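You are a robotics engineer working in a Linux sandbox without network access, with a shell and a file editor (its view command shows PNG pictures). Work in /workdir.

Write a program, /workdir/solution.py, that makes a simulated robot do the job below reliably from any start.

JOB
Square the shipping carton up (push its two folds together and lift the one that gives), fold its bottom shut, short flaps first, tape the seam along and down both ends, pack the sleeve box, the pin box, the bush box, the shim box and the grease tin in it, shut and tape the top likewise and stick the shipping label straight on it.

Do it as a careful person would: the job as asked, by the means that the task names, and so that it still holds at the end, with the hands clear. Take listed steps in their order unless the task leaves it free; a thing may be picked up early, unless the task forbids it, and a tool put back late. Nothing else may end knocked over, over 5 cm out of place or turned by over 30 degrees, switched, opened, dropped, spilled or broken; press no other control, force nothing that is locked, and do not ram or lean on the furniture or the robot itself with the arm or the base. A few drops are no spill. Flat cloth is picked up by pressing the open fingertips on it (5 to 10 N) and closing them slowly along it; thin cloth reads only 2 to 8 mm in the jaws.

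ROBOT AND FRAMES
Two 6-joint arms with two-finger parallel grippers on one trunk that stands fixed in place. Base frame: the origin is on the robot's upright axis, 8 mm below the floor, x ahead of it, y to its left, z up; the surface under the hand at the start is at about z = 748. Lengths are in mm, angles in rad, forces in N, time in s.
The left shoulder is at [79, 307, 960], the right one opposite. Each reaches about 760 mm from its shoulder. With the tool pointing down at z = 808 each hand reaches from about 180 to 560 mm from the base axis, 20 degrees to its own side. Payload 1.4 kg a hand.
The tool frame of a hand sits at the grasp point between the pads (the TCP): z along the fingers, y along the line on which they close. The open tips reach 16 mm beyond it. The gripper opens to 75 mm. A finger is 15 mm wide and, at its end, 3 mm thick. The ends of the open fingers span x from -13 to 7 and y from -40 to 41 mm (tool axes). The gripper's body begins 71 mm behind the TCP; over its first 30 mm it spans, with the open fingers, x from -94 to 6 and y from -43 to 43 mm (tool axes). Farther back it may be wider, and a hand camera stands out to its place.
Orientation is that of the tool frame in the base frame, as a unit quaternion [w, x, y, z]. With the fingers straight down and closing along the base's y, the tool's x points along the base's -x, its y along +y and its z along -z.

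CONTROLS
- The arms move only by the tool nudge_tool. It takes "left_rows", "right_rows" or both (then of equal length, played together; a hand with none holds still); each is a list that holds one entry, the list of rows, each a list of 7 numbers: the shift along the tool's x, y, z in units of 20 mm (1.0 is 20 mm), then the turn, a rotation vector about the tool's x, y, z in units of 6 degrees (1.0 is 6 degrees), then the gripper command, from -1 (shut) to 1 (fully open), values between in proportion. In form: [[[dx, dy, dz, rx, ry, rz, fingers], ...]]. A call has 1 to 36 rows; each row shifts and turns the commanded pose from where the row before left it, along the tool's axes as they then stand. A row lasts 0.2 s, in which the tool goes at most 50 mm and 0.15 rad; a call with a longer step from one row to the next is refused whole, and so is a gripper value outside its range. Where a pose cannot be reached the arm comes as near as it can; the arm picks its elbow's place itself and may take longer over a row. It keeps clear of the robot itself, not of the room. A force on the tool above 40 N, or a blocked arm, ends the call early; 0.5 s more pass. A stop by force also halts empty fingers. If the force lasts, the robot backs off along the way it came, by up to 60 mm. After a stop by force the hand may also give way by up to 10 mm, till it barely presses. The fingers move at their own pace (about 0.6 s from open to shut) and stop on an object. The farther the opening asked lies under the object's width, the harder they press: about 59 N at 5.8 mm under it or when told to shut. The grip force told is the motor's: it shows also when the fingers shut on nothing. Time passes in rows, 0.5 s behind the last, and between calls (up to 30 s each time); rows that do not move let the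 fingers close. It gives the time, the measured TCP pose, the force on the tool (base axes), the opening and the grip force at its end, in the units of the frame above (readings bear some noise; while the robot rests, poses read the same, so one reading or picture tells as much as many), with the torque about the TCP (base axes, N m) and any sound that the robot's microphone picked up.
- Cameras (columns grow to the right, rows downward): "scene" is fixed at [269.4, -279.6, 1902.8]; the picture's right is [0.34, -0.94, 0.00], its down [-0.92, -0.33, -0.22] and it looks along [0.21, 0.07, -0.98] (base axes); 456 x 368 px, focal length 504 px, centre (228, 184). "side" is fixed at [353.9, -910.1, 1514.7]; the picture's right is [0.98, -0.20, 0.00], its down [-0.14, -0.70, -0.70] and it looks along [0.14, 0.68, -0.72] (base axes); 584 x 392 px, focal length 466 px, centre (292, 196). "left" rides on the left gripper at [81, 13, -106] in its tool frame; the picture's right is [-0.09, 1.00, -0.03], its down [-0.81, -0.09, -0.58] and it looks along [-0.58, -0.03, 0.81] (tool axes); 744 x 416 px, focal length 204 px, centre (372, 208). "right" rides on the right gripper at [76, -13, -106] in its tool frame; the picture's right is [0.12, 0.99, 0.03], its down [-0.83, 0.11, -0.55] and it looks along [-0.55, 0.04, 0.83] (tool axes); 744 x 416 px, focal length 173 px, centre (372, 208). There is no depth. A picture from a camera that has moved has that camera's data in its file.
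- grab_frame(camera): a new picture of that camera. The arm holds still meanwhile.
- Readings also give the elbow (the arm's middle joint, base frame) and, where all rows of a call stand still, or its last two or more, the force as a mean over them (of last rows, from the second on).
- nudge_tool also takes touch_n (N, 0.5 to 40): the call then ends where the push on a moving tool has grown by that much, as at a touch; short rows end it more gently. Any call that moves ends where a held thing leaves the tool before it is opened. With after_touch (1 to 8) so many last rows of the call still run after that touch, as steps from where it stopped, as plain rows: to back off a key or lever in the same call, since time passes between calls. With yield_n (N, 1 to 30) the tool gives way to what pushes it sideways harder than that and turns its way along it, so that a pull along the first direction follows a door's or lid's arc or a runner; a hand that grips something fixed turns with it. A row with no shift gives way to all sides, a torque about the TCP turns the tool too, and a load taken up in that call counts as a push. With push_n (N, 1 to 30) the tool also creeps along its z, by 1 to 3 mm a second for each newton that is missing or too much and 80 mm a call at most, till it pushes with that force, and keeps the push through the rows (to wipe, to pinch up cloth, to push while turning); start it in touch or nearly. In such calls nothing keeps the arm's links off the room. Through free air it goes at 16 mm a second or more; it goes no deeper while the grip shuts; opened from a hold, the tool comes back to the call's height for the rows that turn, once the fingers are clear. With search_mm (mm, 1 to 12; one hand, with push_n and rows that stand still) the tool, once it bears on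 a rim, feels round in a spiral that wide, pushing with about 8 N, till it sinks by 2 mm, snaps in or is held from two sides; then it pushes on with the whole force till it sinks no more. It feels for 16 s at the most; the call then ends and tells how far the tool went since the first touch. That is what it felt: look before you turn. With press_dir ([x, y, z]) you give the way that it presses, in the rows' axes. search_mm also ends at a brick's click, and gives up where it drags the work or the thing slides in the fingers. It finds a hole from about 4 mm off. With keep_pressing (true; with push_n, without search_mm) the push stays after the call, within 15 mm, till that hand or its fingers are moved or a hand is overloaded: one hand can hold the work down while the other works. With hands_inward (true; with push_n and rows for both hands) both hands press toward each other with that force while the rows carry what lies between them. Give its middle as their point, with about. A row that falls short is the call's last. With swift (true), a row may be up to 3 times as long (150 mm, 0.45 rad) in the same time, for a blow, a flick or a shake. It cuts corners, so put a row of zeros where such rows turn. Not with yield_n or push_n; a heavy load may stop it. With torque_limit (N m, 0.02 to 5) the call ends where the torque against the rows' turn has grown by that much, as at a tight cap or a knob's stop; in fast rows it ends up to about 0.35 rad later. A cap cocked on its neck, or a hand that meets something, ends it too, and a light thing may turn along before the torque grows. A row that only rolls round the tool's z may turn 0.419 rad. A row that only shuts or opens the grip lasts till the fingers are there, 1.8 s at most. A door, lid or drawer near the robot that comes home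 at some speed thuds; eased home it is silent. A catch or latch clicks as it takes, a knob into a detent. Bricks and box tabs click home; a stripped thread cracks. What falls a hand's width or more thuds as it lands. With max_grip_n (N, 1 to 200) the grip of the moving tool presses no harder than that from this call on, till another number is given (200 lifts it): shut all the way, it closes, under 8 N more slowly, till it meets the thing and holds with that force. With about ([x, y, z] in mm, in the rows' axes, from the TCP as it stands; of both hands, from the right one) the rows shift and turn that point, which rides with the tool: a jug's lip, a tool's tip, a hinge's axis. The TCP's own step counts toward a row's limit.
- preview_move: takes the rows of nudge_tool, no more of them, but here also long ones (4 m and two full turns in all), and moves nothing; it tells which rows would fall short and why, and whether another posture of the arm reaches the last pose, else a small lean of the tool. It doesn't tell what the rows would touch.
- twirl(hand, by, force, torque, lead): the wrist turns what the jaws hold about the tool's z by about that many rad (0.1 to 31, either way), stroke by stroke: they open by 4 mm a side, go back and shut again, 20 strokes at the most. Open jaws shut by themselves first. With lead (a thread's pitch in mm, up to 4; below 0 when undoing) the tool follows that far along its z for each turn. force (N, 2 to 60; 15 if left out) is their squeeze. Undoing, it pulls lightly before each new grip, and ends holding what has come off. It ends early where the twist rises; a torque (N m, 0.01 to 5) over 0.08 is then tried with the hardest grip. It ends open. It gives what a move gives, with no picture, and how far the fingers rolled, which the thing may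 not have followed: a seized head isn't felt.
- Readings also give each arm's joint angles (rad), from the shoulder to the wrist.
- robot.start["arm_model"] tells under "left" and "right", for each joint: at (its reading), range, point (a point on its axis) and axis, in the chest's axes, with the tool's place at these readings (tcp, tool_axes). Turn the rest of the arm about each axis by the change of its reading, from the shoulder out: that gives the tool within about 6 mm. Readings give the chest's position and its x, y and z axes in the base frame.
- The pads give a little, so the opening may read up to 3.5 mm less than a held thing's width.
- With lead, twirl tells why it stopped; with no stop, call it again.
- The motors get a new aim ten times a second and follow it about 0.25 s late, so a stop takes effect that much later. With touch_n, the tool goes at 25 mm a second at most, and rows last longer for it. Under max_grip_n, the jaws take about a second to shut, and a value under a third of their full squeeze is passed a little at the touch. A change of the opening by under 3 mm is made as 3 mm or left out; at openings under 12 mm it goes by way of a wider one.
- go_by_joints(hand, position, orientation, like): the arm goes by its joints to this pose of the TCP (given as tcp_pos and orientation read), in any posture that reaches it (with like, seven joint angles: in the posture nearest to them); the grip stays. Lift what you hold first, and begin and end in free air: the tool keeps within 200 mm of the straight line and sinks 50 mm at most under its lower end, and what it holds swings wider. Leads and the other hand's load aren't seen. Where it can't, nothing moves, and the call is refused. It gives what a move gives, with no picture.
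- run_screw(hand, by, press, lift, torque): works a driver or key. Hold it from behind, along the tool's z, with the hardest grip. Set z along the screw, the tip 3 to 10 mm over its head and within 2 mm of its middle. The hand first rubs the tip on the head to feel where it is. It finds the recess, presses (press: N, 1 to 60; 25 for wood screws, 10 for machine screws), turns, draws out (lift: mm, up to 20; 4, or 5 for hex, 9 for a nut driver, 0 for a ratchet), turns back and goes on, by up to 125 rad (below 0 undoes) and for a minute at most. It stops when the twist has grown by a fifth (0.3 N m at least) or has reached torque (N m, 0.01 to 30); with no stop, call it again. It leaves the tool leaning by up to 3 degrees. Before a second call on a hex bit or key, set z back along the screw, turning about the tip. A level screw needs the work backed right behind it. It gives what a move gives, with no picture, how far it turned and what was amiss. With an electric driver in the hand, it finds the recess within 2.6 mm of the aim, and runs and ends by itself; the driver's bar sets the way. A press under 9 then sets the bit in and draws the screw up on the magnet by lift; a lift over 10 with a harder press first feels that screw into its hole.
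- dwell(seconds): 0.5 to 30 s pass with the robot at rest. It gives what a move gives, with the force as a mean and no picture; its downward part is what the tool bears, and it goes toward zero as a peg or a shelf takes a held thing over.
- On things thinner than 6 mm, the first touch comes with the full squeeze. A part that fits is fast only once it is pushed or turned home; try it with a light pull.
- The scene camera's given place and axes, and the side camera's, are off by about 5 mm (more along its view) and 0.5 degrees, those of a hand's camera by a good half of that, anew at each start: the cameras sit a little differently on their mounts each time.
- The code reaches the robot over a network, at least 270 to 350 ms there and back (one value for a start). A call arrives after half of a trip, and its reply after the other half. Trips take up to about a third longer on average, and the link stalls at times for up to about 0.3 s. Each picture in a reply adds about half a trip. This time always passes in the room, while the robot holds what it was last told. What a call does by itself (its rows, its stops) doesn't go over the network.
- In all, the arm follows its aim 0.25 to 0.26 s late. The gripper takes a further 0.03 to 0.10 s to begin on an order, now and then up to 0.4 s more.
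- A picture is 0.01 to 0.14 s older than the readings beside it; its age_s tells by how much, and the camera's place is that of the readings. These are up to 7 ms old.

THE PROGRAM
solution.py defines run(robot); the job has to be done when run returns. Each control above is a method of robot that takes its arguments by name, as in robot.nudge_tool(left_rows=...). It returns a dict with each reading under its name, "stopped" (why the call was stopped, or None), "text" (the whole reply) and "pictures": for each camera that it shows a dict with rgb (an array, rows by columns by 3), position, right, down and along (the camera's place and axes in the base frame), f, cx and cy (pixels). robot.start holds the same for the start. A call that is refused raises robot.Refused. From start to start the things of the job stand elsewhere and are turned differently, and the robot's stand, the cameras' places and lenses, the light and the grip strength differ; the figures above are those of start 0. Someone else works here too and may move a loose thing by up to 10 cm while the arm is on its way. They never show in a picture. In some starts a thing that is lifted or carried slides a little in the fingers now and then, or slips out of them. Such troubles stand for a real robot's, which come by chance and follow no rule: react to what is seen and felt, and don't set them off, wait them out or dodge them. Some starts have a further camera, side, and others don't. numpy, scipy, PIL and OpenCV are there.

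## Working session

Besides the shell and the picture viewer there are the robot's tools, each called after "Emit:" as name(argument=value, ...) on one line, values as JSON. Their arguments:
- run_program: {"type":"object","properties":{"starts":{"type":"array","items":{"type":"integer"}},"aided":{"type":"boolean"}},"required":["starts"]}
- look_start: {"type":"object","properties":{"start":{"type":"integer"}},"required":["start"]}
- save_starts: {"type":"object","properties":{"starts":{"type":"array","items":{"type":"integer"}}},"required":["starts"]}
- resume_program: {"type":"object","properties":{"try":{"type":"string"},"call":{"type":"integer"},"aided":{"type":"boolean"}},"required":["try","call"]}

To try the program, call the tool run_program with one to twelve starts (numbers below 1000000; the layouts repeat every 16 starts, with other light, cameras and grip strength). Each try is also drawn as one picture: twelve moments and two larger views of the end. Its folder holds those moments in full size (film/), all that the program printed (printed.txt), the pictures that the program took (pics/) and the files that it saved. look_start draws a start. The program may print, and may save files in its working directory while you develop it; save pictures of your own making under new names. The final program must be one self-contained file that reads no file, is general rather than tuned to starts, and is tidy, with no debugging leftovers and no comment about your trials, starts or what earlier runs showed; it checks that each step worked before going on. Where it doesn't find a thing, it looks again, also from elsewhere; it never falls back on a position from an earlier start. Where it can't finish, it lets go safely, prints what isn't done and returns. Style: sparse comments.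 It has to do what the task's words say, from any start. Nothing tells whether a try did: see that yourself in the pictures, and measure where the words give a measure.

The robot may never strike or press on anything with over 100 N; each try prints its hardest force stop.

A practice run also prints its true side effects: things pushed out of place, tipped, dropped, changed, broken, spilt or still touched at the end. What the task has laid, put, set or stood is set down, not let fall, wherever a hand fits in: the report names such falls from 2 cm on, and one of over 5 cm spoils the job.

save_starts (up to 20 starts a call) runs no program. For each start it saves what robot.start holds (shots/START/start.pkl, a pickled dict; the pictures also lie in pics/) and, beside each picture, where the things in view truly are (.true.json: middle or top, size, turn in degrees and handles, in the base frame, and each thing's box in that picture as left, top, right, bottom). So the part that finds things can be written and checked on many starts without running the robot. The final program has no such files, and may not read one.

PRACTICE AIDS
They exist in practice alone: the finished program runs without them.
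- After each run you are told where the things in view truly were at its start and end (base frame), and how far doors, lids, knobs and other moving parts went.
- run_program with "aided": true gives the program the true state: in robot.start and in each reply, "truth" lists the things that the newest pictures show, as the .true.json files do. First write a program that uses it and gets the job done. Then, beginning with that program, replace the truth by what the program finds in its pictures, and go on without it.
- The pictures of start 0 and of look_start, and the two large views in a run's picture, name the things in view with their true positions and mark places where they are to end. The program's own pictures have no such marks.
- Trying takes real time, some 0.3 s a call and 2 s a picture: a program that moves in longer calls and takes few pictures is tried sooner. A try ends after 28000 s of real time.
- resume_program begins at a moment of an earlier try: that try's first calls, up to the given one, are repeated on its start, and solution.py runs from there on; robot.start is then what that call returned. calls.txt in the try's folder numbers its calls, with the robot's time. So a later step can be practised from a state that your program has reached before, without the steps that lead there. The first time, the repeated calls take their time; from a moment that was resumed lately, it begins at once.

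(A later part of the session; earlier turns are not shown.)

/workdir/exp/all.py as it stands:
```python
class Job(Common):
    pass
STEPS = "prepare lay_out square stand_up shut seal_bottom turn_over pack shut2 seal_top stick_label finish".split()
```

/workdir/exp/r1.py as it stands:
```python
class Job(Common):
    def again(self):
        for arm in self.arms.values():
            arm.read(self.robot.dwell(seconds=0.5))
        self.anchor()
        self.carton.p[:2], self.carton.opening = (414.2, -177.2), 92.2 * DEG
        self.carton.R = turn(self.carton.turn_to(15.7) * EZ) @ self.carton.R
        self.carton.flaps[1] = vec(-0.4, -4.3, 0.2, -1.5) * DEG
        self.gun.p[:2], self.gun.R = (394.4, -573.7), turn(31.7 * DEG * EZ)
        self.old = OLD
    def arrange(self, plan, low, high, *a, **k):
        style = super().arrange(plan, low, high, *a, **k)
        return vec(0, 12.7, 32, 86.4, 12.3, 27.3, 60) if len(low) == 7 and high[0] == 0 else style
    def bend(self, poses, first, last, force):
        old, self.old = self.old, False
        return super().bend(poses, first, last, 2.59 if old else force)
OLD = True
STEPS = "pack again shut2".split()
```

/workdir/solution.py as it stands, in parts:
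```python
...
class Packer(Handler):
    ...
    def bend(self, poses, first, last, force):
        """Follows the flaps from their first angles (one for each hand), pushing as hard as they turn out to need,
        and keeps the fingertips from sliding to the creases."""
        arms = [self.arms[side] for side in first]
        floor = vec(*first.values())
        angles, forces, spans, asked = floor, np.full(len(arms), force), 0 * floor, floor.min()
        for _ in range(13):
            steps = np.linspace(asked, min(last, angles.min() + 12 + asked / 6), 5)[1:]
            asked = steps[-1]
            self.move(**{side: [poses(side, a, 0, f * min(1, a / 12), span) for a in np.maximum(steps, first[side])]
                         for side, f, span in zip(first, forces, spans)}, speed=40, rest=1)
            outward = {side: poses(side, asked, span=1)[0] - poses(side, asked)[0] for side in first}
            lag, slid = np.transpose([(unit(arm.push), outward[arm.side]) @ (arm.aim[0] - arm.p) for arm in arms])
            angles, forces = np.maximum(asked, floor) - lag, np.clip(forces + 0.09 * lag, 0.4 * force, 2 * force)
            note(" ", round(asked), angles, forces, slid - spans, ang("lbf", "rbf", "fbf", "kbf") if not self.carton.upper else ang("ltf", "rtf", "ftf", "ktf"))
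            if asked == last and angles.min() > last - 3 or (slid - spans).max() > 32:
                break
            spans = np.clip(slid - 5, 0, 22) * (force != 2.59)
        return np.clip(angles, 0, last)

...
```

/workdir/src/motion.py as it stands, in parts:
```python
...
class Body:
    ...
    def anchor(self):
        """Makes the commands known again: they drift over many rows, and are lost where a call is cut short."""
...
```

```bash
cd /workdir && cat src/handle.py; grep -n "edge\|burden" src/plan.py
```

```text
def persistent(step):
    """Repeats a step with a thing that was moved or has slipped."""
    def repeat(self, thing, *arguments, **options):
        for left in range(4, -1, -1):
            try:
                return step(self, thing, *arguments, **options)
            except Missed as trouble:
                note("MISSED", trouble)
                self.recover(thing)
                if not left:
                    raise Failure(trouble)
    return repeat


def cubes(balls):
    return list(balls[:, None, :3] + (2 * CORNERS - 1) * balls[:, None, 3:])


class Handler(Observer):
    reserved, rehearsing = (), False

    def fixtures(self):
        return [*self.bench.bodies(), *self.leaflet.bodies(), *self.label.bodies()]

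    def arrange(self, plan, low, high, what, path=(), least=0.0):
        """Chooses the style of a plan, and moves things aside that cramp it or lie in the carton's path."""
        if self.rehearsing:
            raise Rehearsal(plan, low, high)
        self.clear(path)
        found = self.search(plan, low, high, self.obstacles(self.carton), (0.7, 0.5, 0.35))
        if found[0] < 0.5:
            free = self.search(plan, low, high, self.fixtures())
            if free[0] >= least and (free[0] > found[0] + 0.15 or found[0] < least):
                self.clear([*path, *cubes(np.vstack([self.swept(plan(*free[1:]), side) for side in SIGN]))])
                found = free
        return self.adopt(plan, found, what, least)

    def site(self, carton, step, low, high, enough=0.55, wish=lambda *way: 1):
        """The least shift and turn (degrees) of an imagined carton that gives a step room."""
        ghost, fixtures, solid = copy.copy(self), self.fixtures(), carton.solid()
        ghost.carton, ghost.rehearsing = carton, True
        try:
            step(ghost)
        except Rehearsal as rehearsal:
            plan, *ranges = rehearsal.args

        def elsewhere(x, y, yaw, *style):
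            R = turn(yaw * DEG * EZ)
            p = carton.p + (x, y, 0) - R @ carton.p
            yield 0.8 - math.hypot(x, y, 4 * yaw) / 500
            yield wish(x, y, yaw)
            if x or y or yaw:
                yield (Room(fixtures[1:]).distance(placed(solid, p, R)) - 5) / 15
                yield (self.bench.inland(p + R @ carton.p) - 84) / 15
            for step in plan(*style):
                if isinstance(step, tuple):
                    poses = {side: (p + R @ pose[0], R @ pose[1], *pose[2:]) for side, pose in step[1].items()}
                    step = p + np.reshape(step[0], (-1, 8, 3)) @ R.T, poses
                yield step

        if wish(0, 0, 0) >= enough and self.search(plan, *ranges, fixtures, (enough, enough))[0] >= enough:
            return np.zeros(3)
        found = self.search(elsewhere, (*low, *ranges[0]), (*high, *ranges[1]), fixtures, (0.5, 0.4, 0.3, 0.2))
        note("site", vec(*found[1:4]), round(found[0], 2))
        return vec(*found[1:4])

    def clear(self, blocks, spared=None, **options):
        self.look_for_strays()
        for thing in self.loose():
            if len(blocks) and thing is not spared and Room(blocks).distance(thing.solid()) < 12:
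                self.set_aside(thing, blocks, **options)

    def set_aside(self, thing, blocks=(), **options):
        zone = Room(blocks, self.reserved)
        self.carry(thing, lambda place: [(zone.distance(place.solid()) - 12) / 25], **options)

    def approach(self, arm, place, hold):
        for up in (50, 0):
            yield place.bodies()[1:], {arm.side: place.held(hold, place.wide, up)}

    def confirm(self, arm, thing):
        expected = thing.p
        seen = thing.track([self.view(arm.side)])
        note("  hover", round(seen, 2), thing.p - expected)
        if seen < 0.2 or np.linalg.norm(thing.p - expected) > 15:
            raise Missed(f"the {thing.name} has moved")

    def take(self, arm, thing, hold):
        self.travel(arm, *thing.held(hold, thing.wide, 50))
        self.confirm(arm, thing)
        self.go(arm, thing.held(hold, thing.wide, 24), speed=60, rest=1)
        self.settle(arm, within=2)
        if self.go(arm, thing.held(hold, thing.wide), speed=50, rest=1) or arm.p[2] > arm.aim[0][2] + 8:
            raise Missed(f"the fingers do not get round the {thing.name}")
        note("  down", arm.p - arm.aim[0])
        self.settle(arm, within=2)
        self.grip(arm, 0, rest=6, max_grip_n=thing.grip)
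        if abs(arm.gap - thing.width) > 7:
            raise Missed(f"the {thing.name} is not between the fingers")
        if thing is self.gun:
            self.silhouette = self.shape_of(thing, arm)
        p, R = arm.aim
        arm.load, arm.hold, arm.burden = thing, hold, (thing.weight, (thing.bodies().mean((0, 1)) - p) @ R)
        arm.carried = placed(thing.balls, -hold[0] @ hold[1], hold[1].T)
        self.go(arm, at(p + 25 * EZ), speed=50, rest=1)
        note("  took", round(arm.gap - thing.width, 1), arm.p - arm.aim[0], inhand(arm))
        if thing is self.gun and arm.relief() > 0.53:
            self.give_up_hold(arm, thing)

    def shape_of(self, thing, arm):
        view = self.view(arm.side)
        return view.mask(thing.bodies()) & (view.colours & thing.colour > 0)

    def raise_gun(self, arm):
        """Lifts the gun clear of the table, and sees that it still fills the picture as it did when gripped."""
        self.go(arm, self.gun.held(arm.hold, 0, 80), rest=1)
        bare = self.view(arm.side).colours[self.silhouette] & ROOM > 0
        note("  raised", bare.size, round(bare.mean(), 3), arm.p - arm.aim[0], inhand(arm))
        if bare.sum() > 0.07 * bare.size:
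            self.give_up_hold(arm, self.gun)

    def give_up_hold(self, arm, thing):
        self.put(arm, thing, thing.wide)
        raise Missed(f"the {thing.name} has slid in the fingers")

    def check_hold(self, arm):
        arm.hold = arm.load.seat(self.view(arm.side), arm.p, arm.R, arm.hold)

    def put(self, arm, goal, opening):
        self.go(arm, goal.held(arm.hold, 0, 10), speed=60, rest=1)
        if arm.p[2] < arm.aim[0][2] + 14:
            self.settle(arm, within=2)
            self.go(arm, goal.held(arm.hold, 0, -2), speed=20)
        arm.load.p, arm.load.R = goal.p, goal.R
        arm.unload()
        self.go(arm, at(), rest=1)
        note("  put", arm.p - arm.aim[0])
        self.release(arm, opening)
        self.go(arm, at(arm.aim[0] + 42 * EZ), speed=60)
        arm.idle = True

    def recover(self, thing):
        for arm in self.arms.values():
            if arm.load is thing and arm.gap < thing.width - 9:
                arm.unload()
                thing.p = vec(*arm.p[:2], self.rig.table)
            elif not arm.idle and not arm.load and arm.p[2] < self.rig.table + 55:
                self.release(arm, thing.wide)
                self.go(arm, at(arm.aim[0] + 45 * EZ), speed=60)
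        for arm in self.arms.values():
            self.go(arm, at(push=NO_PUSH))
            arm.idle, arm.edge = True, FINGER_EDGE
        if thing not in (self.left.load, self.right.load):
            self.locate(thing)

    @persistent
    def carry(self, thing, wish, more=((), ()), near=None, leeway=(300, 480, 180), insist=True):
        """Moves a thing to a free place on the table at which the wish, a plan with more style, is comfortable."""
        self.look_for_strays()
        others, near = Room(self.obstacles(thing, self.bench)), near or thing

        def spot(x, y, yaw):
            return thing.moved(vec(near.p[0] + x, near.p[1] + y, self.rig.table), turn(yaw * DEG * EZ) @ near.R)

        def pick(*grip):
            yield 0.92 - 0.65 * math.sqrt(abs(grip[2]) / thing.holds[1][2])
            if not arm.load:
                yield from self.approach(arm, thing, thing.hold(*grip))

        def plan(tilt, heading, lean, x, y, yaw, *style):
            goal = spot(x, y, yaw)
            yield 1.05 - math.hypot(x, y) / 1000
            yield (self.bench.inland(goal.bodies()).min() - 3) / 20
            yield (others.distance(goal.solid()) - 8) / 15
            yield from wish(goal, *style)
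            yield from self.approach(arm, goal, arm.hold if arm.load else thing.hold(tilt, heading, lean))
            yield from pick(tilt, heading, lean)

        arms, reached = sorted(self.arms.values(), key=lambda arm: SIGN[arm.side] * (thing.p[1] + 120)), False
        for arm in [arm for arm in arms if arm.load is thing] or [arm for arm in arms if not arm.load]:
            low, high = (*thing.holds[0], *-vec(*leeway), *more[0]), (*thing.holds[1], *leeway, *more[1])
            carried, arm.carried = arm.carried, np.zeros((0, 4))
            found = self.search(pick, *thing.holds, self.obstacles(thing), (0.2, 0.2))
            if found[0] >= 0.2:
                reached, found = True, self.search(plan, low, high, self.obstacles(thing))
            arm.carried = carried
            if reached and found[0] < 0.2: note("cannot", thing.name + arm.side, round(found[0], 2))
            if found[0] >= 0.2:
                break
        else:
            if insist and not arm.load:
                self.clear(self.reserved if reached else cubes(thing.solid() + (0, 0, 0, 25)), thing, insist=False)
                thing.holds = thing.awkward_holds or thing.holds
                return self.carry(thing, wish, more, near, leeway, False)
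            raise NoRoom(f"there is no room to move the {thing.name}")
        style = self.adopt(plan, found, f"move the {thing.name}")
        goal = spot(*style[3:6])
        if not arm.load:
            self.take(arm, thing, thing.hold(*style[:3]))
        self.travel(arm, *goal.held(arm.hold, 0, 40))
        self.check_hold(arm)
        self.put(arm, goal, thing.wide)

    def fetch(self, thing, hold, headings, blocks=()):
        """Takes a thing with the right hand; where it lies awkwardly it is first moved, to beyond the blocks."""
        zone = Room(blocks, self.carton.bodies())

        def pick(place, heading):
            yield from self.approach(self.right, place, hold(heading))

        def wish(place, heading):
            yield (zone.distance(place.solid()) - 12) / 25
            yield from pick(place, heading)

        plan, more = functools.partial(pick, thing), (headings[:1], headings[1:])
        for attempt in range(3):
            found = self.search(plan, *more, self.obstacles(thing))
            if found[0] > 0.15 or attempt == 2:
                break
            self.carry(thing, wish, more)
        heading, = self.adopt(plan, found, f"take the {thing.name}")
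        self.take(self.right, thing, hold(heading))

    def put_back(self, thing, home):
        def wish(place, *grip):
            for end in (place, home):
                yield from self.approach(self.right, end, thing.hold(*grip))

        restore = functools.partial(self.carry, thing, lambda place: [], near=home, leeway=(12, 12, 7), insist=False)
        try:
            restore()
        except NoRoom:
            self.carry(thing, wish, thing.holds)
            restore()

    def let_go(self):
        """Sets down what is held and takes the hands away."""
        regardless = contextlib.suppress(Failure, self.robot.Refused)
        for arm in self.arms.values():
            with regardless:
                self.go(arm, at(push=NO_PUSH))
            arm.idle, arm.edge = True, FINGER_EDGE
        for arm in self.arms.values():
            with regardless:
                if arm.load:
                    self.set_aside(arm.load)
            with regardless:
                if self.standing:
                    self.withdraw(arm)
39:        edges = (blocks[:, (4, 2, 1)] - blocks[:, :1]).swapaxes(0, 1)
40:        self.half = np.linalg.norm(edges, axis=2, keepdims=True) / 2
41:        self.axes = edges / self.half / 2
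96:            from_tips = np.linalg.norm((own[:, :3] - arm.edge[0]) @ (np.eye(3) - np.outer(*2 * arm.edge[1:])), axis=1)
```

```bash
cd /workdir && sed -i 's/2.59 if old else force/1.89 if old else force/' exp/r1.py; ./build.py exp/r1.py 107:210 pack; sed -i 's/spans = np.clip(slid - 5, 0, 22)/spans = np.clip(slid - 5, 0, 22) * (force != 1.89)/' solution.py
```

```text
resume try 107_start210 call 519
```

Emit:
resume_program(try="105_start210", call=517, aided=true)

```text
start 210: the program ran to its end; ended at 1367 s after 80 calls; force stops 0; side effects: none; picture: runs/115_start210/film.png
truly, at the start (base frame, mm): shipping carton middle [452.0, -118.0, 738.0], turned -111.0 degrees; sleeve box middle [364.0, 115.0, 750.0], turned -141.0 degrees; shipping carton inside top [413.0, -103.0, 815.0], turned -111.0 degrees; pin box middle [502.0, 46.0, 750.0], turned 117.0 degrees; bush box middle [391.0, 256.0, 752.0], turned -5.0 degrees; shim box middle [544.0, 218.0, 749.0], turned 162.0 degrees; grease tin middle [460.0, 213.0, 752.0], turned -175.0 degrees; shipping label middle [599.0, 92.0, 811.0], turned -94.0 degrees; shipping carton back bottom flap middle [317.0, -226.0, 747.0], turned to 0.0 degrees (shut 90.0, open 0.0); shipping carton front bottom flap middle [372.0, -87.0, 738.0], turned to 0.0 degrees (shut 90.0, open 0.0); shipping carton left bottom flap middle [388.0, -55.0, 744.0], turned to 0.0 degrees (shut 90.0, open 0.0); shipping carton right bottom flap middle [308.0, -260.0, 740.0], turned to -0.0 degrees (shut 90.0, open 0.0); shipping carton back wall middle [397.0, -258.0, 747.0], turned to 178.0 degrees (shut 90.0, open 0.0); shipping carton left wall middle [465.0, -85.0, 744.0], turned to 2.0 degrees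 (shut 90.0, open 0.0); shipping carton right wall middle [384.0, -291.0, 740.0], turned to 2.0 degrees (shut 90.0, open 0.0); shipping carton back top flap middle [478.0, -289.0, 747.0], turned to 0.0 degrees (shut 90.0, open 0.0)
truly, at the end (base frame, mm): shipping carton middle [493.0, -161.0, 786.0], turned -74.0 degrees; bush box middle [403.0, -123.0, 786.0], turned -72.0 degrees; grease tin middle [419.0, -188.0, 786.0], turned 40.0 degrees; shipping label middle [599.0, 92.0, 811.0], turned -94.0 degrees; shipping carton back top flap middle [373.0, -193.0, 858.0], turned to 51.6 degrees (shut 90.0, open 0.0); shipping carton right top flap middle [440.0, -252.0, 832.0], turned to 87.6 degrees (shut 90.0, open 0.0); shipping carton right wall middle [449.0, -289.0, 786.0], turned to 90.6 degrees (shut 90.0, open 0.0); shipping carton front top flap middle [464.0, -169.0, 858.0], turned to 51.0 degrees (shut 90.0, open 0.0); shipping carton back wall middle [345.0, -202.0, 786.0], turned to 89.4 degrees (shut 90.0, open 0.0); shipping carton left top flap middle [398.0, -111.0, 832.0], turned to 87.6 degrees (shut 90.0, open 0.0); shipping carton left wall middle [388.0, -74.0, 786.0], turned to 90.6 degrees (shut 90.0, open 0.0); shipping carton back bottom flap middle [381.0, -191.0, 738.0], turned to 90.0 degrees (shut 90.0, open 0.0); shipping carton front bottom flap middle [456.0, -172.0, 738.0], turned to 90.0 degrees (shut 90.0, open 0.0); shipping carton left bottom flap middle [398.0, -111.0, 742.0], turned to 89.7 degrees (shut 90.0, open 0.0); label feeder middle [625.0, 90.0, 774.0], turned -94.0 degrees; red tape gun middle [395.0, -577.0, 765.0], turned 31.0 degrees
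truly, parts that move: shipping carton back bottom flap turns from 90 (shut) to 0 (open) degrees: 0 at the start, 0 to 90.1 on the way, 90 at the end; shipping carton front bottom flap turns from 90 (shut) to 0 (open) degrees: 0 at the start, 0 to 90.1 on the way, 90 at the end; shipping carton left bottom flap turns from 90 (shut) to 0 (open) degrees: 0 at the start, 0 to 89.8 on the way, 89.7 at the end; shipping carton right bottom flap turns from 90 (shut) to 0 (open) degrees: -0 at the start, -0 to 89.8 on the way, 89.7 at the end; shipping carton back wall turns from 90 (shut) to 0 (open) degrees: 178 at the start, 87.8 to 178 on the way, 89.4 at the end; shipping carton left wall turns from 90 (shut) to 0 (open) degrees: 2 at the start, 2 to 92.2 on the way, 90.6 at the end; shipping carton right wall turns from 90 (shut) to 0 (open) degrees: 2 at the start, 2 to 92.2 on the way, 90.6 at the end; shipping carton back top flap turns from 90 (shut) to 0 (open) degrees: 0 at the start, 0 to 90.1 on the way, 51.6 at the end
```

```bash
cd /workdir && sed 's/ tilt 90//;s/ in .*//' runs/115_*/log.txt | cut -c1-140 | head -32
```

```text
== again call 525 t 1175 
fold the flaps [ 0.  -2.  32.  98.4  9.5 25.8 63.2] 0.95 
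  12 [ 7.7 10.1] [2.3 2.1] [5.7 2.2] ltf=8.7 rtf=10.6 ftf=-0.5 ktf=1.3
  22 [12.5 15.4] [3.1 2.6] [14.   2.4] ltf=11.7 rtf=16.1 ftf=-0.5 ktf=1.3
  28 [18.1 23.5] [3.8 3. ] [19.1  3.4] ltf=14.5 rtf=23.3 ftf=-0.5 ktf=1.3
  35 [24.1 31.6] [3.8 3.3] [27.   3.8] ltf=15.8 rtf=30.4 ftf=-0.5 ktf=1.3
  42 [31.6 40.7] [3.8 3.4] [33.3  3.9] ltf=17.9 rtf=38.6 ftf=-0.5 ktf=1.3
watch [ 414.7 -177.2  790.1] [0.5 0. ] 0.2 92.5 [ 0. 20.  1. 10.] [0.81, 0.79, 0.74, 0.77, 0.77] w=92.2
fold the flaps [  0.  -10.   32.  103.6   6.6  24.6  77.3] 0.91 
  12 [17.3 25.5] [3.6 2.9] [-3.8  0.5] ltf=18.3 rtf=26.1 ftf=-0.5 ktf=1.3
  31 [29.5 36.6] [3.8 2.4] [3. 1.] ltf=29.8 rtf=36.0 ftf=-0.5 ktf=1.3
  47 [48.1 48.1] [3.7 2.3] [4.8 1. ] ltf=45.7 rtf=45.9 ftf=-0.5 ktf=1.3
  68 [69.1 67.7] [3.5 2.3] [4.6 1.6] ltf=65.1 rtf=63.4 ftf=-0.5 ktf=1.2
  91 [97.4 92.8] [3.  2.1] [5.4 1.6] ltf=96.2 rtf=90.5 ftf=-0.5 ktf=1.2
  102 [105.9 104.9] [2.6 1.9] [0.3 2.8] ltf=103.8 rtf=104.0 ftf=-0.5 ktf=1.2
watch [ 415.1 -176.6  790.1] [0.4 0.6] 0.1 92.2 [ 1. 60.  0. 60.] [0.84, 0.8, 0.72, 0.77, 0.76] w=92.2
fold the flaps [ 17.   29.   64.2  85.8  -2.4  34.6 -19.9] 0.79 
hold the short flaps down [-52.   -1.9 -15.4  -7. ] 0.37 0.37 0r ball[-65, -34, -81]@[377, -246, 841] | 0.37 1r ball[-65, 34, -81]@[442, -23
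bar [-0.  -1.7 -5.2] ltf=99.6 rtf=113.2 ftf=-0.5 ktf=1.2
  12 [17.2] [4.7] [-3.3] ltf=100.4 rtf=114.0 ftf=13.1 ktf=1.2
  31 [25.8] [5.2] [-2.1] ltf=100.4 rtf=114.0 ftf=22.8 ktf=1.2
  38 [40.3] [5.] [-6.6] ltf=100.5 rtf=114.1 ftf=36.2 ktf=1.2
away ltf=82.6 rtf=88.3 ftf=36.8 ktf=1.2
  12 [42.5  5.7] [4.8 5.8] [-7.1  7.8] ltf=82.9 rtf=88.3 ftf=37.5 ktf=4.6
  20 [42.4  8.6] [4.4 6.8] [-6.9  9.8] ltf=83.2 rtf=88.1 ftf=37.7 ktf=8.1
  24 [42.4 15. ] [4.  7.6] [-6.7  6.4] ltf=83.9 rtf=87.5 ftf=37.9 ktf=14.9
  31 [42.2 28.4] [3.6 7.8] [-6.4  1.1] ltf=85.2 rtf=86.6 ftf=38.0 ktf=28.3
  46 [42.1 58. ] [3.9 6.7] [-5.1 -7.5] ltf=87.9 rtf=86.9 ftf=39.8 ktf=56.0
  62 [58.8 71.6] [4.2 5.8] [-6.1 -6.1] ltf=88.7 rtf=88.2 ftf=54.8 ktf=70.3
  81 [72.4 79.2] [5. 6.] [-0.4  2.1] ltf=89.0 rtf=88.7 ftf=67.4 ktf=77.6
  90 [86.2 93.6] [5.3 5.6] [-0.1  3.6] ltf=89.8 rtf=89.8 ftf=82.0 ktf=90.1
  90 [88.3 93.5] [5.5 5.3] [-0.3  3.8] ltf=89.8 rtf=89.8 ftf=84.3 ktf=90.1
```

```bash
cd /workdir
./build.py final && python3 tools/lint.py; ./build.py exp/all.py && (OMP_NUM_THREADS=1 ./dry.py 5 | tail -3 | cut -c1-160)
```

```text
once []
undefined set()
2288 lines; >125: 0 max 120
['# It turns under the fingertips only while it slides.']
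5 site[94.   4.4  1.3]0.61 sli squ squ5 sta fol3 fol mov4 TA tap TA site[  5.8 -47.6  -0.6]0.7 site[-25.  -34.5  -0.4]0.6 mov mov sta pac2 SL pac3 pac6 GR pac B
```

Emit:
run_program(starts=[215,218,220,221,222,229], aided=true)

```text
start 215: the program ran to its end; ended at 1656 s after 721 calls; force stops 0; side effects: none; picture: runs/116_start215/film.png
truly, at the start (base frame, mm): shipping carton middle [420.0, -171.0, 732.0], turned -89.0 degrees; sleeve box middle [406.0, 61.0, 744.0], turned -161.0 degrees; shipping carton inside top [378.0, -172.0, 809.0], turned -89.0 degrees; pin box middle [397.0, 159.0, 744.0], turned -80.0 degrees; bush box middle [484.0, 234.0, 746.0], turned 162.0 degrees; shim box middle [304.0, 177.0, 743.0], turned -47.0 degrees; grease tin middle [305.0, 94.0, 746.0], turned 114.0 degrees; shipping label middle [575.0, 121.0, 806.0], turned -85.0 degrees; shipping carton left bottom flap middle [337.0, -137.0, 739.0], turned to 0.0 degrees (shut 90.0, open 0.0); shipping carton front bottom flap middle [333.0, -172.0, 732.0], turned to 0.0 degrees (shut 90.0, open 0.0); shipping carton left wall middle [419.0, -136.0, 739.0], turned to 2.0 degrees (shut 90.0, open 0.0); shipping carton back bottom flap middle [335.0, -322.0, 741.0], turned to 0.0 degrees (shut 90.0, open 0.0); label feeder middle [601.0, 123.0, 768.0], turned -85.0 degrees; shipping carton left top flap middle [502.0, -135.0, 739.0], turned to 0.0 degrees (shut 90.0, open 0.0); shipping carton back wall middle [422.0, -321.0, 741.0], turned to 178.0 degrees (shut 90.0, open 0.0); shipping carton right bottom flap middle [340.0, -357.0, 735.0], turned to -0.0 degrees (shut 90.0, open 0.0)
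truly, at the end (base frame, mm): shipping carton middle [502.0, -157.0, 780.0], turned -49.0 degrees; sleeve box middle [412.0, -173.0, 751.0], turned -49.0 degrees; shipping carton inside top [444.0, -207.0, 738.0], turned -49.0 degrees; pin box middle [471.0, -243.0, 751.0], turned -49.0 degrees; bush box middle [401.0, -160.0, 780.0], turned -50.0 degrees; shim box middle [479.0, -255.0, 777.0], turned 130.0 degrees; grease tin middle [441.0, -209.0, 780.0], turned 61.0 degrees; shipping label middle [472.0, -185.0, 831.0], turned -140.0 degrees; shipping carton back top flap middle [413.0, -230.0, 828.0], turned to 90.1 degrees (shut 90.0, open 0.0); shipping carton back wall middle [384.0, -255.0, 780.0], turned to 89.2 degrees (shut 90.0, open 0.0); red tape gun middle [426.0, -537.0, 759.0], turned -36.0 degrees; shipping carton right top flap middle [491.0, -262.0, 825.0], turned to 90.0 degrees (shut 90.0, open 0.0); shipping carton left top flap middle [394.0, -150.0, 825.0], turned to 90.0 degrees (shut 90.0, open 0.0); shipping carton right wall middle [515.0, -291.0, 780.0], turned to 90.8 degrees (shut 90.0, open 0.0); shipping carton back bottom flap middle [413.0, -230.0, 732.0], turned to 90.0 degrees (shut 90.0, open 0.0); shipping carton front top flap middle [473.0, -182.0, 828.0], turned to 90.3 degrees (shut 90.0, open 0.0)
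truly, parts that move: shipping carton left bottom flap turns from 90 (shut) to 0 (open) degrees: 0 at the start, 0 to 152.2 on the way, 89.7 at the end; shipping carton front bottom flap turns from 90 (shut) to 0 (open) degrees: 0 at the start, 0 to 90.3 on the way, 90 at the end; shipping carton left wall turns from 90 (shut) to 0 (open) degrees: 2 at the start, 2 to 92.6 on the way, 90.8 at the end; shipping carton back bottom flap turns from 90 (shut) to 0 (open) degrees: 0 at the start, -1.4 to 90.4 on the way, 90 at the end; shipping carton left top flap turns from 90 (shut) to 0 (open) degrees: 0 at the start, -0.8 to 103.6 on the way, 90 at the end; shipping carton back wall turns from 90 (shut) to 0 (open) degrees: 178 at the start, 45 to 178 on the way, 89.2 at the end; shipping carton right bottom flap turns from 90 (shut) to 0 (open) degrees: -0 at the start, -0 to 152.3 on the way, 89.7 at the end; shipping carton right wall turns from 90 (shut) to 0 (open) degrees: 2 at the start, 2 to 135 on the way, 90.8 at the end

start 218: the program ran to its end; ended at 1798 s after 791 calls; force stops 0; side effects: none; picture: runs/116_start218/film.png
truly, at the start (base frame, mm): shipping carton middle [459.0, -211.0, 747.0], turned -78.0 degrees; sleeve box middle [384.0, 128.0, 759.0], turned -108.0 degrees; shipping carton inside top [418.0, -220.0, 823.0], turned -78.0 degrees; pin box middle [414.0, 221.0, 759.0], turned -4.0 degrees; bush box middle [375.0, -12.0, 761.0], turned 80.0 degrees; shim box middle [562.0, 192.0, 758.0], turned -158.0 degrees; grease tin middle [514.0, -18.0, 761.0], turned -13.0 degrees; shipping label middle [599.0, 51.0, 820.0], turned -91.0 degrees; shipping carton left bottom flap middle [371.0, -194.0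, 753.0], turned to 0.0 degrees (shut 90.0, open 0.0); shipping carton front bottom flap middle [375.0, -229.0, 747.0], turned to 0.0 degrees (shut 90.0, open 0.0); shipping carton left wall middle [452.0, -176.0, 753.0], turned to 2.0 degrees (shut 90.0, open 0.0); shipping carton left top flap middle [533.0, -159.0, 753.0], turned to 0.0 degrees (shut 90.0, open 0.0); shipping carton back bottom flap middle [407.0, -375.0, 756.0], turned to 0.0 degrees (shut 90.0, open 0.0); shipping carton front top flap middle [544.0, -192.0, 747.0], turned to 0.0 degrees (shut 90.0, open 0.0); shipping carton back wall middle [491.0, -357.0, 756.0], turned to 178.0 degrees (shut 90.0, open 0.0); shipping carton right bottom flap middle [418.0, -409.0, 749.0], turned to -0.0 degrees (shut 90.0, open 0.0)
truly, at the end (base frame, mm): shipping carton middle [507.0, -155.0, 795.0], turned -50.0 degrees; sleeve box middle [413.0, -174.0, 766.0], turned -50.0 degrees; shipping carton inside top [449.0, -205.0, 753.0], turned -50.0 degrees; pin box middle [475.0, -242.0, 766.0], turned -49.0 degrees; bush box middle [409.0, -157.0, 797.0], turned -50.0 degrees; shim box middle [486.0, -254.0, 794.0], turned -49.0 degrees; grease tin middle [447.0, -208.0, 796.0], turned -60.0 degrees; shipping label middle [479.0, -185.0, 846.0], turned -140.0 degrees; shipping carton back top flap middle [420.0, -230.0, 843.0], turned to 90.1 degrees (shut 90.0, open 0.0); shipping carton back wall middle [391.0, -255.0, 795.0], turned to 90.4 degrees (shut 90.0, open 0.0); shipping carton right top flap middle [497.0, -261.0, 839.0], turned to 90.0 degrees (shut 90.0, open 0.0); red tape gun middle [456.0, -582.0, 774.0], turned 48.0 degrees; shipping carton left top flap middle [402.0, -149.0, 839.0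], turned to 90.0 degrees (shut 90.0, open 0.0); shipping carton back bottom flap middle [420.0, -230.0, 747.0], turned to 90.0 degrees (shut 90.0, open 0.0); shipping carton front top flap middle [478.0, -180.0, 843.0], turned to 90.3 degrees (shut 90.0, open 0.0); shipping carton right bottom flap middle [497.0, -261.0, 750.0], turned to 89.7 degrees (shut 90.0, open 0.0)
truly, parts that move: shipping carton left bottom flap turns from 90 (shut) to 0 (open) degrees: 0 at the start, 0 to 151.4 on the way, 89.7 at the end; shipping carton front bottom flap turns from 90 (shut) to 0 (open) degrees: 0 at the start, -1.5 to 90.4 on the way, 90 at the end; shipping carton left wall turns from 90 (shut) to 0 (open) degrees: 2 at the start, 2 to 135 on the way, 89.6 at the end; shipping carton left top flap turns from 90 (shut) to 0 (open) degrees: 0 at the start, 0 to 107.9 on the way, 90 at the end; shipping carton back bottom flap turns from 90 (shut) to 0 (open) degrees: 0 at the start, -1.5 to 90.4 on the way, 90 at the end; shipping carton front top flap turns from 90 (shut) to 0 (open) degrees: 0 at the start, 0 to 90.3 on the way, 90.3 at the end; shipping carton back wall turns from 90 (shut) to 0 (open) degrees: 178 at the start, 45 to 178 on the way, 90.4 at the end; shipping carton right bottom flap turns from 90 (shut) to 0 (open) degrees: -0 at the start, -0 to 152.6 on the way, 89.7 at the end

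start 220: the program ran to its end; ended at 223 s after 109 calls; force stops 0; side effects: none; picture: runs/116_start220/film.png
truly, at the start (base frame, mm): shipping carton middle [515.0, -272.0, 741.0], turned -108.0 degrees; sleeve box middle [403.0, -51.0, 754.0], turned -31.0 degrees; shipping carton inside top [475.0, -259.0, 818.0], turned -108.0 degrees; pin box middle [361.0, 77.0, 754.0], turned 43.0 degrees; bush box middle [452.0, 43.0, 757.0], turned -81.0 degrees; shim box middle [524.0, 59.0, 753.0], turned 9.0 degrees; grease tin middle [633.0, -161.0, 754.0], turned 27.0 degrees; shipping label middle [605.0, -46.0, 815.0], turned -94.0 degrees; shipping carton left bottom flap middle [447.0, -213.0, 748.0], turned to 0.0 degrees (shut 90.0, open 0.0); shipping carton front bottom flap middle [433.0, -245.0, 741.0], turned to 0.0 degrees (shut 90.0, open 0.0); shipping carton back bottom flap middle [386.0, -388.0, 750.0], turned to 0.0 degrees (shut 90.0, open 0.0); shipping carton left wall middle [526.0, -239.0, 748.0], turned to 2.0 degrees (shut 90.0, open 0.0); shipping carton back wall middle [468.0, -414.0, 750.0], turned to 178.0 degrees (shut 90.0, open 0.0); shipping carton left top flap middle [604.0, -264.0, 748.0], turned to 0.0 degrees (shut 90.0, open 0.0); shipping carton front top flap middle [597.0, -299.0, 741.0], turned to 0.0 degrees (shut 90.0, open 0.0); shipping carton back top flap middle [550.0, -441.0, 750.0], turned to 0.0 degrees (shut 90.0, open 0.0)
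truly, at the end (base frame, mm): shipping carton middle [515.0, -272.0, 741.0], turned -108.0 degrees; sleeve box middle [403.0, -51.0, 754.0], turned -30.0 degrees; shipping carton inside top [475.0, -259.0, 818.0], turned -108.0 degrees; pin box middle [361.0, 77.0, 754.0], turned 43.0 degrees; bush box middle [452.0, 43.0, 757.0], turned -81.0 degrees; shim box middle [524.0, 59.0, 753.0], turned 9.0 degrees; grease tin middle [633.0, -161.0, 754.0], turned 27.0 degrees; shipping label middle [605.0, -46.0, 815.0], turned -94.0 degrees; shipping carton left bottom flap middle [447.0, -213.0, 748.0], turned to 0.0 degrees (shut 90.0, open 0.0); shipping carton front bottom flap middle [433.0, -245.0, 741.0], turned to 0.0 degrees (shut 90.0, open 0.0); shipping carton left wall middle [526.0, -239.0, 748.0], turned to 2.0 degrees (shut 90.0, open 0.0); label feeder middle [631.0, -48.0, 777.0], turned -94.0 degrees; shipping carton left top flap middle [604.0, -264.0, 748.0], turned to 0.0 degrees (shut 90.0, open 0.0); shipping carton front top flap middle [597.0, -299.0, 741.0], turned to 0.0 degrees (shut 90.0, open 0.0); shipping carton back bottom flap middle [386.0, -388.0, 750.0], turned to 0.0 degrees (shut 90.0, open 0.0); shipping carton back wall middle [468.0, -414.0, 750.0], turned to 178.0 degrees (shut 90.0, open 0.0)
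truly, parts that move: shipping carton left bottom flap turns from 90 (shut) to 0 (open) degrees: 0 at the start, 0 to 0 on the way, 0 at the end; shipping carton front bottom flap turns from 90 (shut) to 0 (open) degrees: 0 at the start, 0 to 0 on the way, 0 at the end; shipping carton back bottom flap turns from 90 (shut) to 0 (open) degrees: 0 at the start, 0 to 0 on the way, 0 at the end; shipping carton left wall turns from 90 (shut) to 0 (open) degrees: 2 at the start, 2 to 2 on the way, 2 at the end; shipping carton back wall turns from 90 (shut) to 0 (open) degrees: 178 at the start, 178 to 178 on the way, 178 at the end; shipping carton left top flap turns from 90 (shut) to 0 (open) degrees: 0 at the start, 0 to 0 on the way, 0 at the end; shipping carton front top flap turns from 90 (shut) to 0 (open) degrees: 0 at the start, 0 to 0 on the way, 0 at the end; shipping carton back top flap turns from 90 (shut) to 0 (open) degrees: 0 at the start, 0 to 0 on the way, 0 at the end

start 221: the program ran to its end; ended at 1721 s after 752 calls; force stops 0; side effects: none; picture: runs/116_start221/film.png
truly, at the start (base frame, mm): sleeve box middle [295.0, 148.0, 745.0], turned 82.0 degrees; shipping carton inside top [278.0, -281.0, 810.0], turned -86.0 degrees; pin box middle [274.0, -9.0, 745.0], turned -126.0 degrees; bush box middle [305.0, -85.0, 747.0], turned -161.0 degrees; shim box middle [399.0, 52.0, 744.0], turned 124.0 degrees; grease tin middle [394.0, 139.0, 745.0], turned -50.0 degrees; shipping label middle [522.0, -1.0, 807.0], turned -99.0 degrees; shipping carton left wall middle [318.0, -243.0, 740.0], turned to 2.0 degrees (shut 90.0, open 0.0); shipping carton left bottom flap middle [236.0, -249.0, 740.0], turned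 to 0.0 degrees (shut 90.0, open 0.0); shipping carton front bottom flap middle [234.0, -284.0, 733.0], turned to 0.0 degrees (shut 90.0, open 0.0); shipping carton left top flap middle [400.0, -237.0, 740.0], turned to 0.0 degrees (shut 90.0, open 0.0); shipping carton front top flap middle [407.0, -272.0, 733.0], turned to 0.0 degrees (shut 90.0, open 0.0); shipping carton back wall middle [331.0, -428.0, 742.0], turned to 178.0 degrees (shut 90.0, open 0.0); shipping carton back bottom flap middle [244.0, -434.0, 742.0], turned to 0.0 degrees (shut 90.0, open 0.0); shipping carton back top flap middle [417.0, -422.0, 742.0], turned to 0.0 degrees (shut 90.0, open 0.0); shipping carton right wall middle [333.0, -463.0, 736.0], turned to 2.0 degrees (shut 90.0, open 0.0)
truly, at the end (base frame, mm): shipping carton middle [527.0, -159.0, 781.0], turned -51.0 degrees; sleeve box middle [440.0, -175.0, 752.0], turned 131.0 degrees; shipping carton inside top [468.0, -208.0, 739.0], turned -51.0 degrees; pin box middle [501.0, -244.0, 752.0], turned 131.0 degrees; bush box middle [429.0, -160.0, 781.0], turned 131.0 degrees; shipping label middle [497.0, -185.0, 832.0], turned -140.0 degrees; shipping carton back top flap middle [440.0, -235.0, 829.0], turned to 90.1 degrees (shut 90.0, open 0.0); shipping carton back wall middle [410.0, -259.0, 781.0], turned to 91.4 degrees (shut 90.0, open 0.0); shipping carton right top flap middle [515.0, -267.0, 826.0], turned to 90.0 degrees (shut 90.0, open 0.0); shipping carton left top flap middle [423.0, -152.0, 826.0], turned to 90.0 degrees (shut 90.0, open 0.0); shipping carton right wall middle [540.0, -296.0, 781.0], turned to 88.6 degrees (shut 90.0, open 0.0); shipping carton back bottom flap middle [440.0, -235.0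, 733.0], turned to 90.0 degrees (shut 90.0, open 0.0); shipping carton front top flap middle [498.0, -183.0, 829.0], turned to 90.3 degrees (shut 90.0, open 0.0); shipping carton right bottom flap middle [515.0, -267.0, 737.0], turned to 89.7 degrees (shut 90.0, open 0.0); shipping carton left wall middle [398.0, -123.0, 781.0], turned to 88.6 degrees (shut 90.0, open 0.0); shipping carton left bottom flap middle [423.0, -152.0, 737.0], turned to 89.7 degrees (shut 90.0, open 0.0)
truly, parts that move: shipping carton left wall turns from 90 (shut) to 0 (open) degrees: 2 at the start, 2 to 93.5 on the way, 88.6 at the end; shipping carton left bottom flap turns from 90 (shut) to 0 (open) degrees: 0 at the start, 0 to 150.3 on the way, 89.7 at the end; shipping carton front bottom flap turns from 90 (shut) to 0 (open) degrees: 0 at the start, -0.1 to 90.4 on the way, 90 at the end; shipping carton left top flap turns from 90 (shut) to 0 (open) degrees: 0 at the start, -1.1 to 108.8 on the way, 90 at the end; shipping carton front top flap turns from 90 (shut) to 0 (open) degrees: 0 at the start, 0 to 90.3 on the way, 90.3 at the end; shipping carton back wall turns from 90 (shut) to 0 (open) degrees: 178 at the start, 45 to 178 on the way, 91.4 at the end; shipping carton back bottom flap turns from 90 (shut) to 0 (open) degrees: 0 at the start, -1.1 to 90.4 on the way, 90 at the end; shipping carton back top flap turns from 90 (shut) to 0 (open) degrees: 0 at the start, -0.1 to 90.3 on the way, 90.1 at the end

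start 222: the program ran to its end; ended at 1756 s after 801 calls; force stops 0; side effects: none; picture: runs/116_start222/film.png
truly, at the start (base frame, mm): sleeve box middle [386.0, 37.0, 746.0], turned 12.0 degrees; shipping carton inside top [521.0, -104.0, 809.0], turned -139.0 degrees; pin box middle [517.0, 218.0, 746.0], turned 42.0 degrees; bush box middle [377.0, -60.0, 748.0], turned -61.0 degrees; shim box middle [374.0, 175.0, 745.0], turned 177.0 degrees; grease tin middle [551.0, 60.0, 745.0], turned -4.0 degrees; shipping label middle [691.0, 65.0, 806.0], turned -80.0 degrees; shipping carton back bottom flap middle [379.0, -169.0, 742.0], turned to 0.0 degrees (shut 90.0, open 0.0); shipping carton right bottom flap middle [355.0, -195.0, 735.0], turned to -0.0 degrees (shut 90.0, open 0.0); shipping carton back wall middle [436.0, -234.0, 742.0], turned to 178.0 degrees (shut 90.0, open 0.0); shipping carton right wall middle [409.0, -257.0, 735.0], turned to 2.0 degrees (shut 90.0, open 0.0); shipping carton front bottom flap middle [492.0, -70.0, 733.0], turned to 0.0 degrees (shut 90.0, open 0.0); shipping carton left bottom flap middle [521.0, -50.0, 739.0], turned to 0.0 degrees (shut 90.0, open 0.0); shipping carton right top flap middle [463.0, -319.0, 735.0], turned to -0.0 degrees (shut 90.0, open 0.0); shipping carton back top flap middle [492.0, -299.0, 742.0], turned to 0.0 degrees (shut 90.0, open 0.0); shipping carton left wall middle [575.0, -112.0, 739.0], turned to 2.0 degrees (shut 90.0, open 0.0)
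truly, at the end (base frame, mm): shipping carton middle [501.0, -167.0, 781.0], turned -51.0 degrees; sleeve box middle [407.0, -178.0, 753.0], turned 128.0 degrees; shipping carton inside top [441.0, -215.0, 739.0], turned -51.0 degrees; pin box middle [471.0, -256.0, 753.0], turned -51.0 degrees; bush box middle [409.0, -171.0, 785.0], turned 129.0 degrees; shim box middle [481.0, -268.0, 782.0], turned 129.0 degrees; grease tin middle [445.0, -221.0, 782.0], turned -174.0 degrees; shipping label middle [473.0, -193.0, 831.0], turned -141.0 degrees; shipping carton back top flap middle [411.0, -239.0, 829.0], turned to 90.2 degrees (shut 90.0, open 0.0); shipping carton back wall middle [381.0, -263.0, 781.0], turned to 90.0 degrees (shut 90.0, open 0.0); shipping carton right top flap middle [487.0, -272.0, 825.0], turned to 90.0 degrees (shut 90.0, open 0.0); shipping carton left top flap middle [395.0, -158.0, 825.0], turned to 90.0 degrees (shut 90.0, open 0.0); shipping carton right wall middle [511.0, -302.0, 781.0], turned to 90.0 degrees (shut 90.0, open 0.0); shipping carton back bottom flap middle [411.0, -239.0, 733.0], turned to 90.0 degrees (shut 90.0, open 0.0); shipping carton front top flap middle [471.0, -191.0, 829.0], turned to 90.3 degrees (shut 90.0, open 0.0); red tape gun middle [500.0, -559.0, 760.0], turned 47.0 degrees
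truly, parts that move: shipping carton back bottom flap turns from 90 (shut) to 0 (open) degrees: 0 at the start, -1.4 to 90.4 on the way, 90 at the end; shipping carton right bottom flap turns from 90 (shut) to 0 (open) degrees: -0 at the start, -0 to 153.4 on the way, 89.7 at the end; shipping carton back wall turns from 90 (shut) to 0 (open) degrees: 178 at the start, 45 to 178 on the way, 90 at the end; shipping carton right wall turns from 90 (shut) to 0 (open) degrees: 2 at the start, 2 to 135 on the way, 90 at the end; shipping carton front bottom flap turns from 90 (shut) to 0 (open) degrees: 0 at the start, 0 to 90.4 on the way, 90 at the end; shipping carton left bottom flap turns from 90 (shut) to 0 (open) degrees: 0 at the start, 0 to 147.3 on the way, 89.7 at the end; shipping carton right top flap turns from 90 (shut) to 0 (open) degrees: -0 at the start, -0.8 to 104.5 on the way, 90 at the end; shipping carton back top flap turns from 90 (shut) to 0 (open) degrees: 0 at the start, -0.1 to 90.3 on the way, 90.2 at the end

start 229: the program ran to its end; ended at 1740 s after 744 calls; force stops 0; side effects: none; picture: runs/116_start229/film.png
truly, at the start (base frame, mm): shipping carton middle [347.0, -76.0, 751.0], turned -85.0 degrees; sleeve box middle [289.0, 115.0, 764.0], turned -4.0 degrees; shipping carton inside top [305.0, -80.0, 828.0], turned -85.0 degrees; pin box middle [309.0, 198.0, 764.0], turned 24.0 degrees; bush box middle [371.0, 390.0, 766.0], turned 45.0 degrees; shim box middle [406.0, 299.0, 762.0], turned -170.0 degrees; grease tin middle [262.0, 263.0, 764.0], turned -141.0 degrees; shipping label middle [432.0, 133.0, 824.0], turned -79.0 degrees; shipping carton left bottom flap middle [262.0, -48.0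, 757.0], turned to 0.0 degrees (shut 90.0, open 0.0); shipping carton front bottom flap middle [261.0, -84.0, 751.0], turned to 0.0 degrees (shut 90.0, open 0.0); shipping carton left wall middle [344.0, -41.0, 757.0], turned to 2.0 degrees (shut 90.0, open 0.0); shipping carton left top flap middle [426.0, -34.0, 757.0], turned to 0.0 degrees (shut 90.0, open 0.0); shipping carton front top flap middle [433.0, -69.0, 751.0], turned to 0.0 degrees (shut 90.0, open 0.0); shipping carton back bottom flap middle [274.0, -233.0, 760.0], turned to 0.0 degrees (shut 90.0, open 0.0); shipping carton back wall middle [360.0, -226.0, 760.0], turned to 178.0 degrees (shut 90.0, open 0.0); label feeder middle [457.0, 138.0, 787.0], turned -79.0 degrees
truly, at the end (base frame, mm): shipping carton middle [505.0, -164.0, 799.0], turned -50.0 degrees; sleeve box middle [415.0, -177.0, 771.0], turned 130.0 degrees; shipping carton inside top [446.0, -213.0, 757.0], turned -50.0 degrees; pin box middle [475.0, -254.0, 771.0], turned -49.0 degrees; bush box middle [404.0, -165.0, 802.0], turned -49.0 degrees; shim box middle [484.0, -268.0, 798.0], turned -48.0 degrees; grease tin middle [444.0, -216.0, 800.0], turned 5.0 degrees; shipping label middle [474.0, -188.0, 850.0], turned -140.0 degrees; shipping carton back top flap middle [415.0, -237.0, 847.0], turned to 90.1 degrees (shut 90.0, open 0.0); shipping carton back wall middle [386.0, -261.0, 799.0], turned to 89.5 degrees (shut 90.0, open 0.0); shipping carton right top flap middle [493.0, -269.0, 843.0], turned to 90.0 degrees (shut 90.0, open 0.0); shipping carton left top flap middle [398.0, -156.0, 843.0], turned to 89.9 degrees (shut 90.0, open 0.0); shipping carton right wall middle [517.0, -299.0, 799.0], turned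 to 90.5 degrees (shut 90.0, open 0.0); shipping carton back bottom flap middle [415.0, -237.0, 751.0], turned to 90.0 degrees (shut 90.0, open 0.0); shipping carton front top flap middle [476.0, -188.0, 847.0], turned to 90.3 degrees (shut 90.0, open 0.0); shipping carton right bottom flap middle [493.0, -269.0, 755.0], turned to 89.7 degrees (shut 90.0, open 0.0)
truly, parts that move: shipping carton left bottom flap turns from 90 (shut) to 0 (open) degrees: 0 at the start, 0 to 149.6 on the way, 89.7 at the end; shipping carton front bottom flap turns from 90 (shut) to 0 (open) degrees: 0 at the start, -0.2 to 90.3 on the way, 90 at the end; shipping carton left wall turns from 90 (shut) to 0 (open) degrees: 2 at the start, 2 to 92.4 on the way, 90.5 at the end; shipping carton left top flap turns from 90 (shut) to 0 (open) degrees: 0 at the start, -0.4 to 103.9 on the way, 89.9 at the end; shipping carton front top flap turns from 90 (shut) to 0 (open) degrees: 0 at the start, -0.3 to 90.3 on the way, 90.3 at the end; shipping carton back bottom flap turns from 90 (shut) to 0 (open) degrees: 0 at the start, -0.9 to 90.3 on the way, 90 at the end; shipping carton back wall turns from 90 (shut) to 0 (open) degrees: 178 at the start, 45 to 178 on the way, 89.5 at the end; shipping carton right bottom flap turns from 90 (shut) to 0 (open) degrees: -0 at the start, -0.3 to 148.9 on the way, 89.7 at the end
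```

```bash
cd /workdir; for d in runs/116_*; do echo $d; grep -E 'MISSED|FAIL|SHORT|STOP|ASTRAY|^label' $d/log.txt | cut -c1-170; done
```

```text
runs/116_start215
label 0.79 [  2.4  -2.1 -99.9] 1.2
runs/116_start218
label 0.81 [  3.1  -2.4 -99.9] -0.3
runs/116_start220
MISSED the sleeve box has moved
MISSED the sleeve box has moved
MISSED the sleeve box has moved
MISSED the sleeve box has moved
MISSED the sleeve box is not between the fingers
FAIL lay_out ['lay_out:2263', 'clear:1401', 'set_aside:1405', 'repeat:1341'] Failure(Missed('the sleeve box is not between the fingers'))
runs/116_start221
label 0.85 [   5.1    1.6 -100.8] -0.1
runs/116_start222
label 0.85 [   5.2   -1.2 -100.3] -0.4
runs/116_start229
label 0.85 [  4.2   0.7 -99.9] 0.2
```

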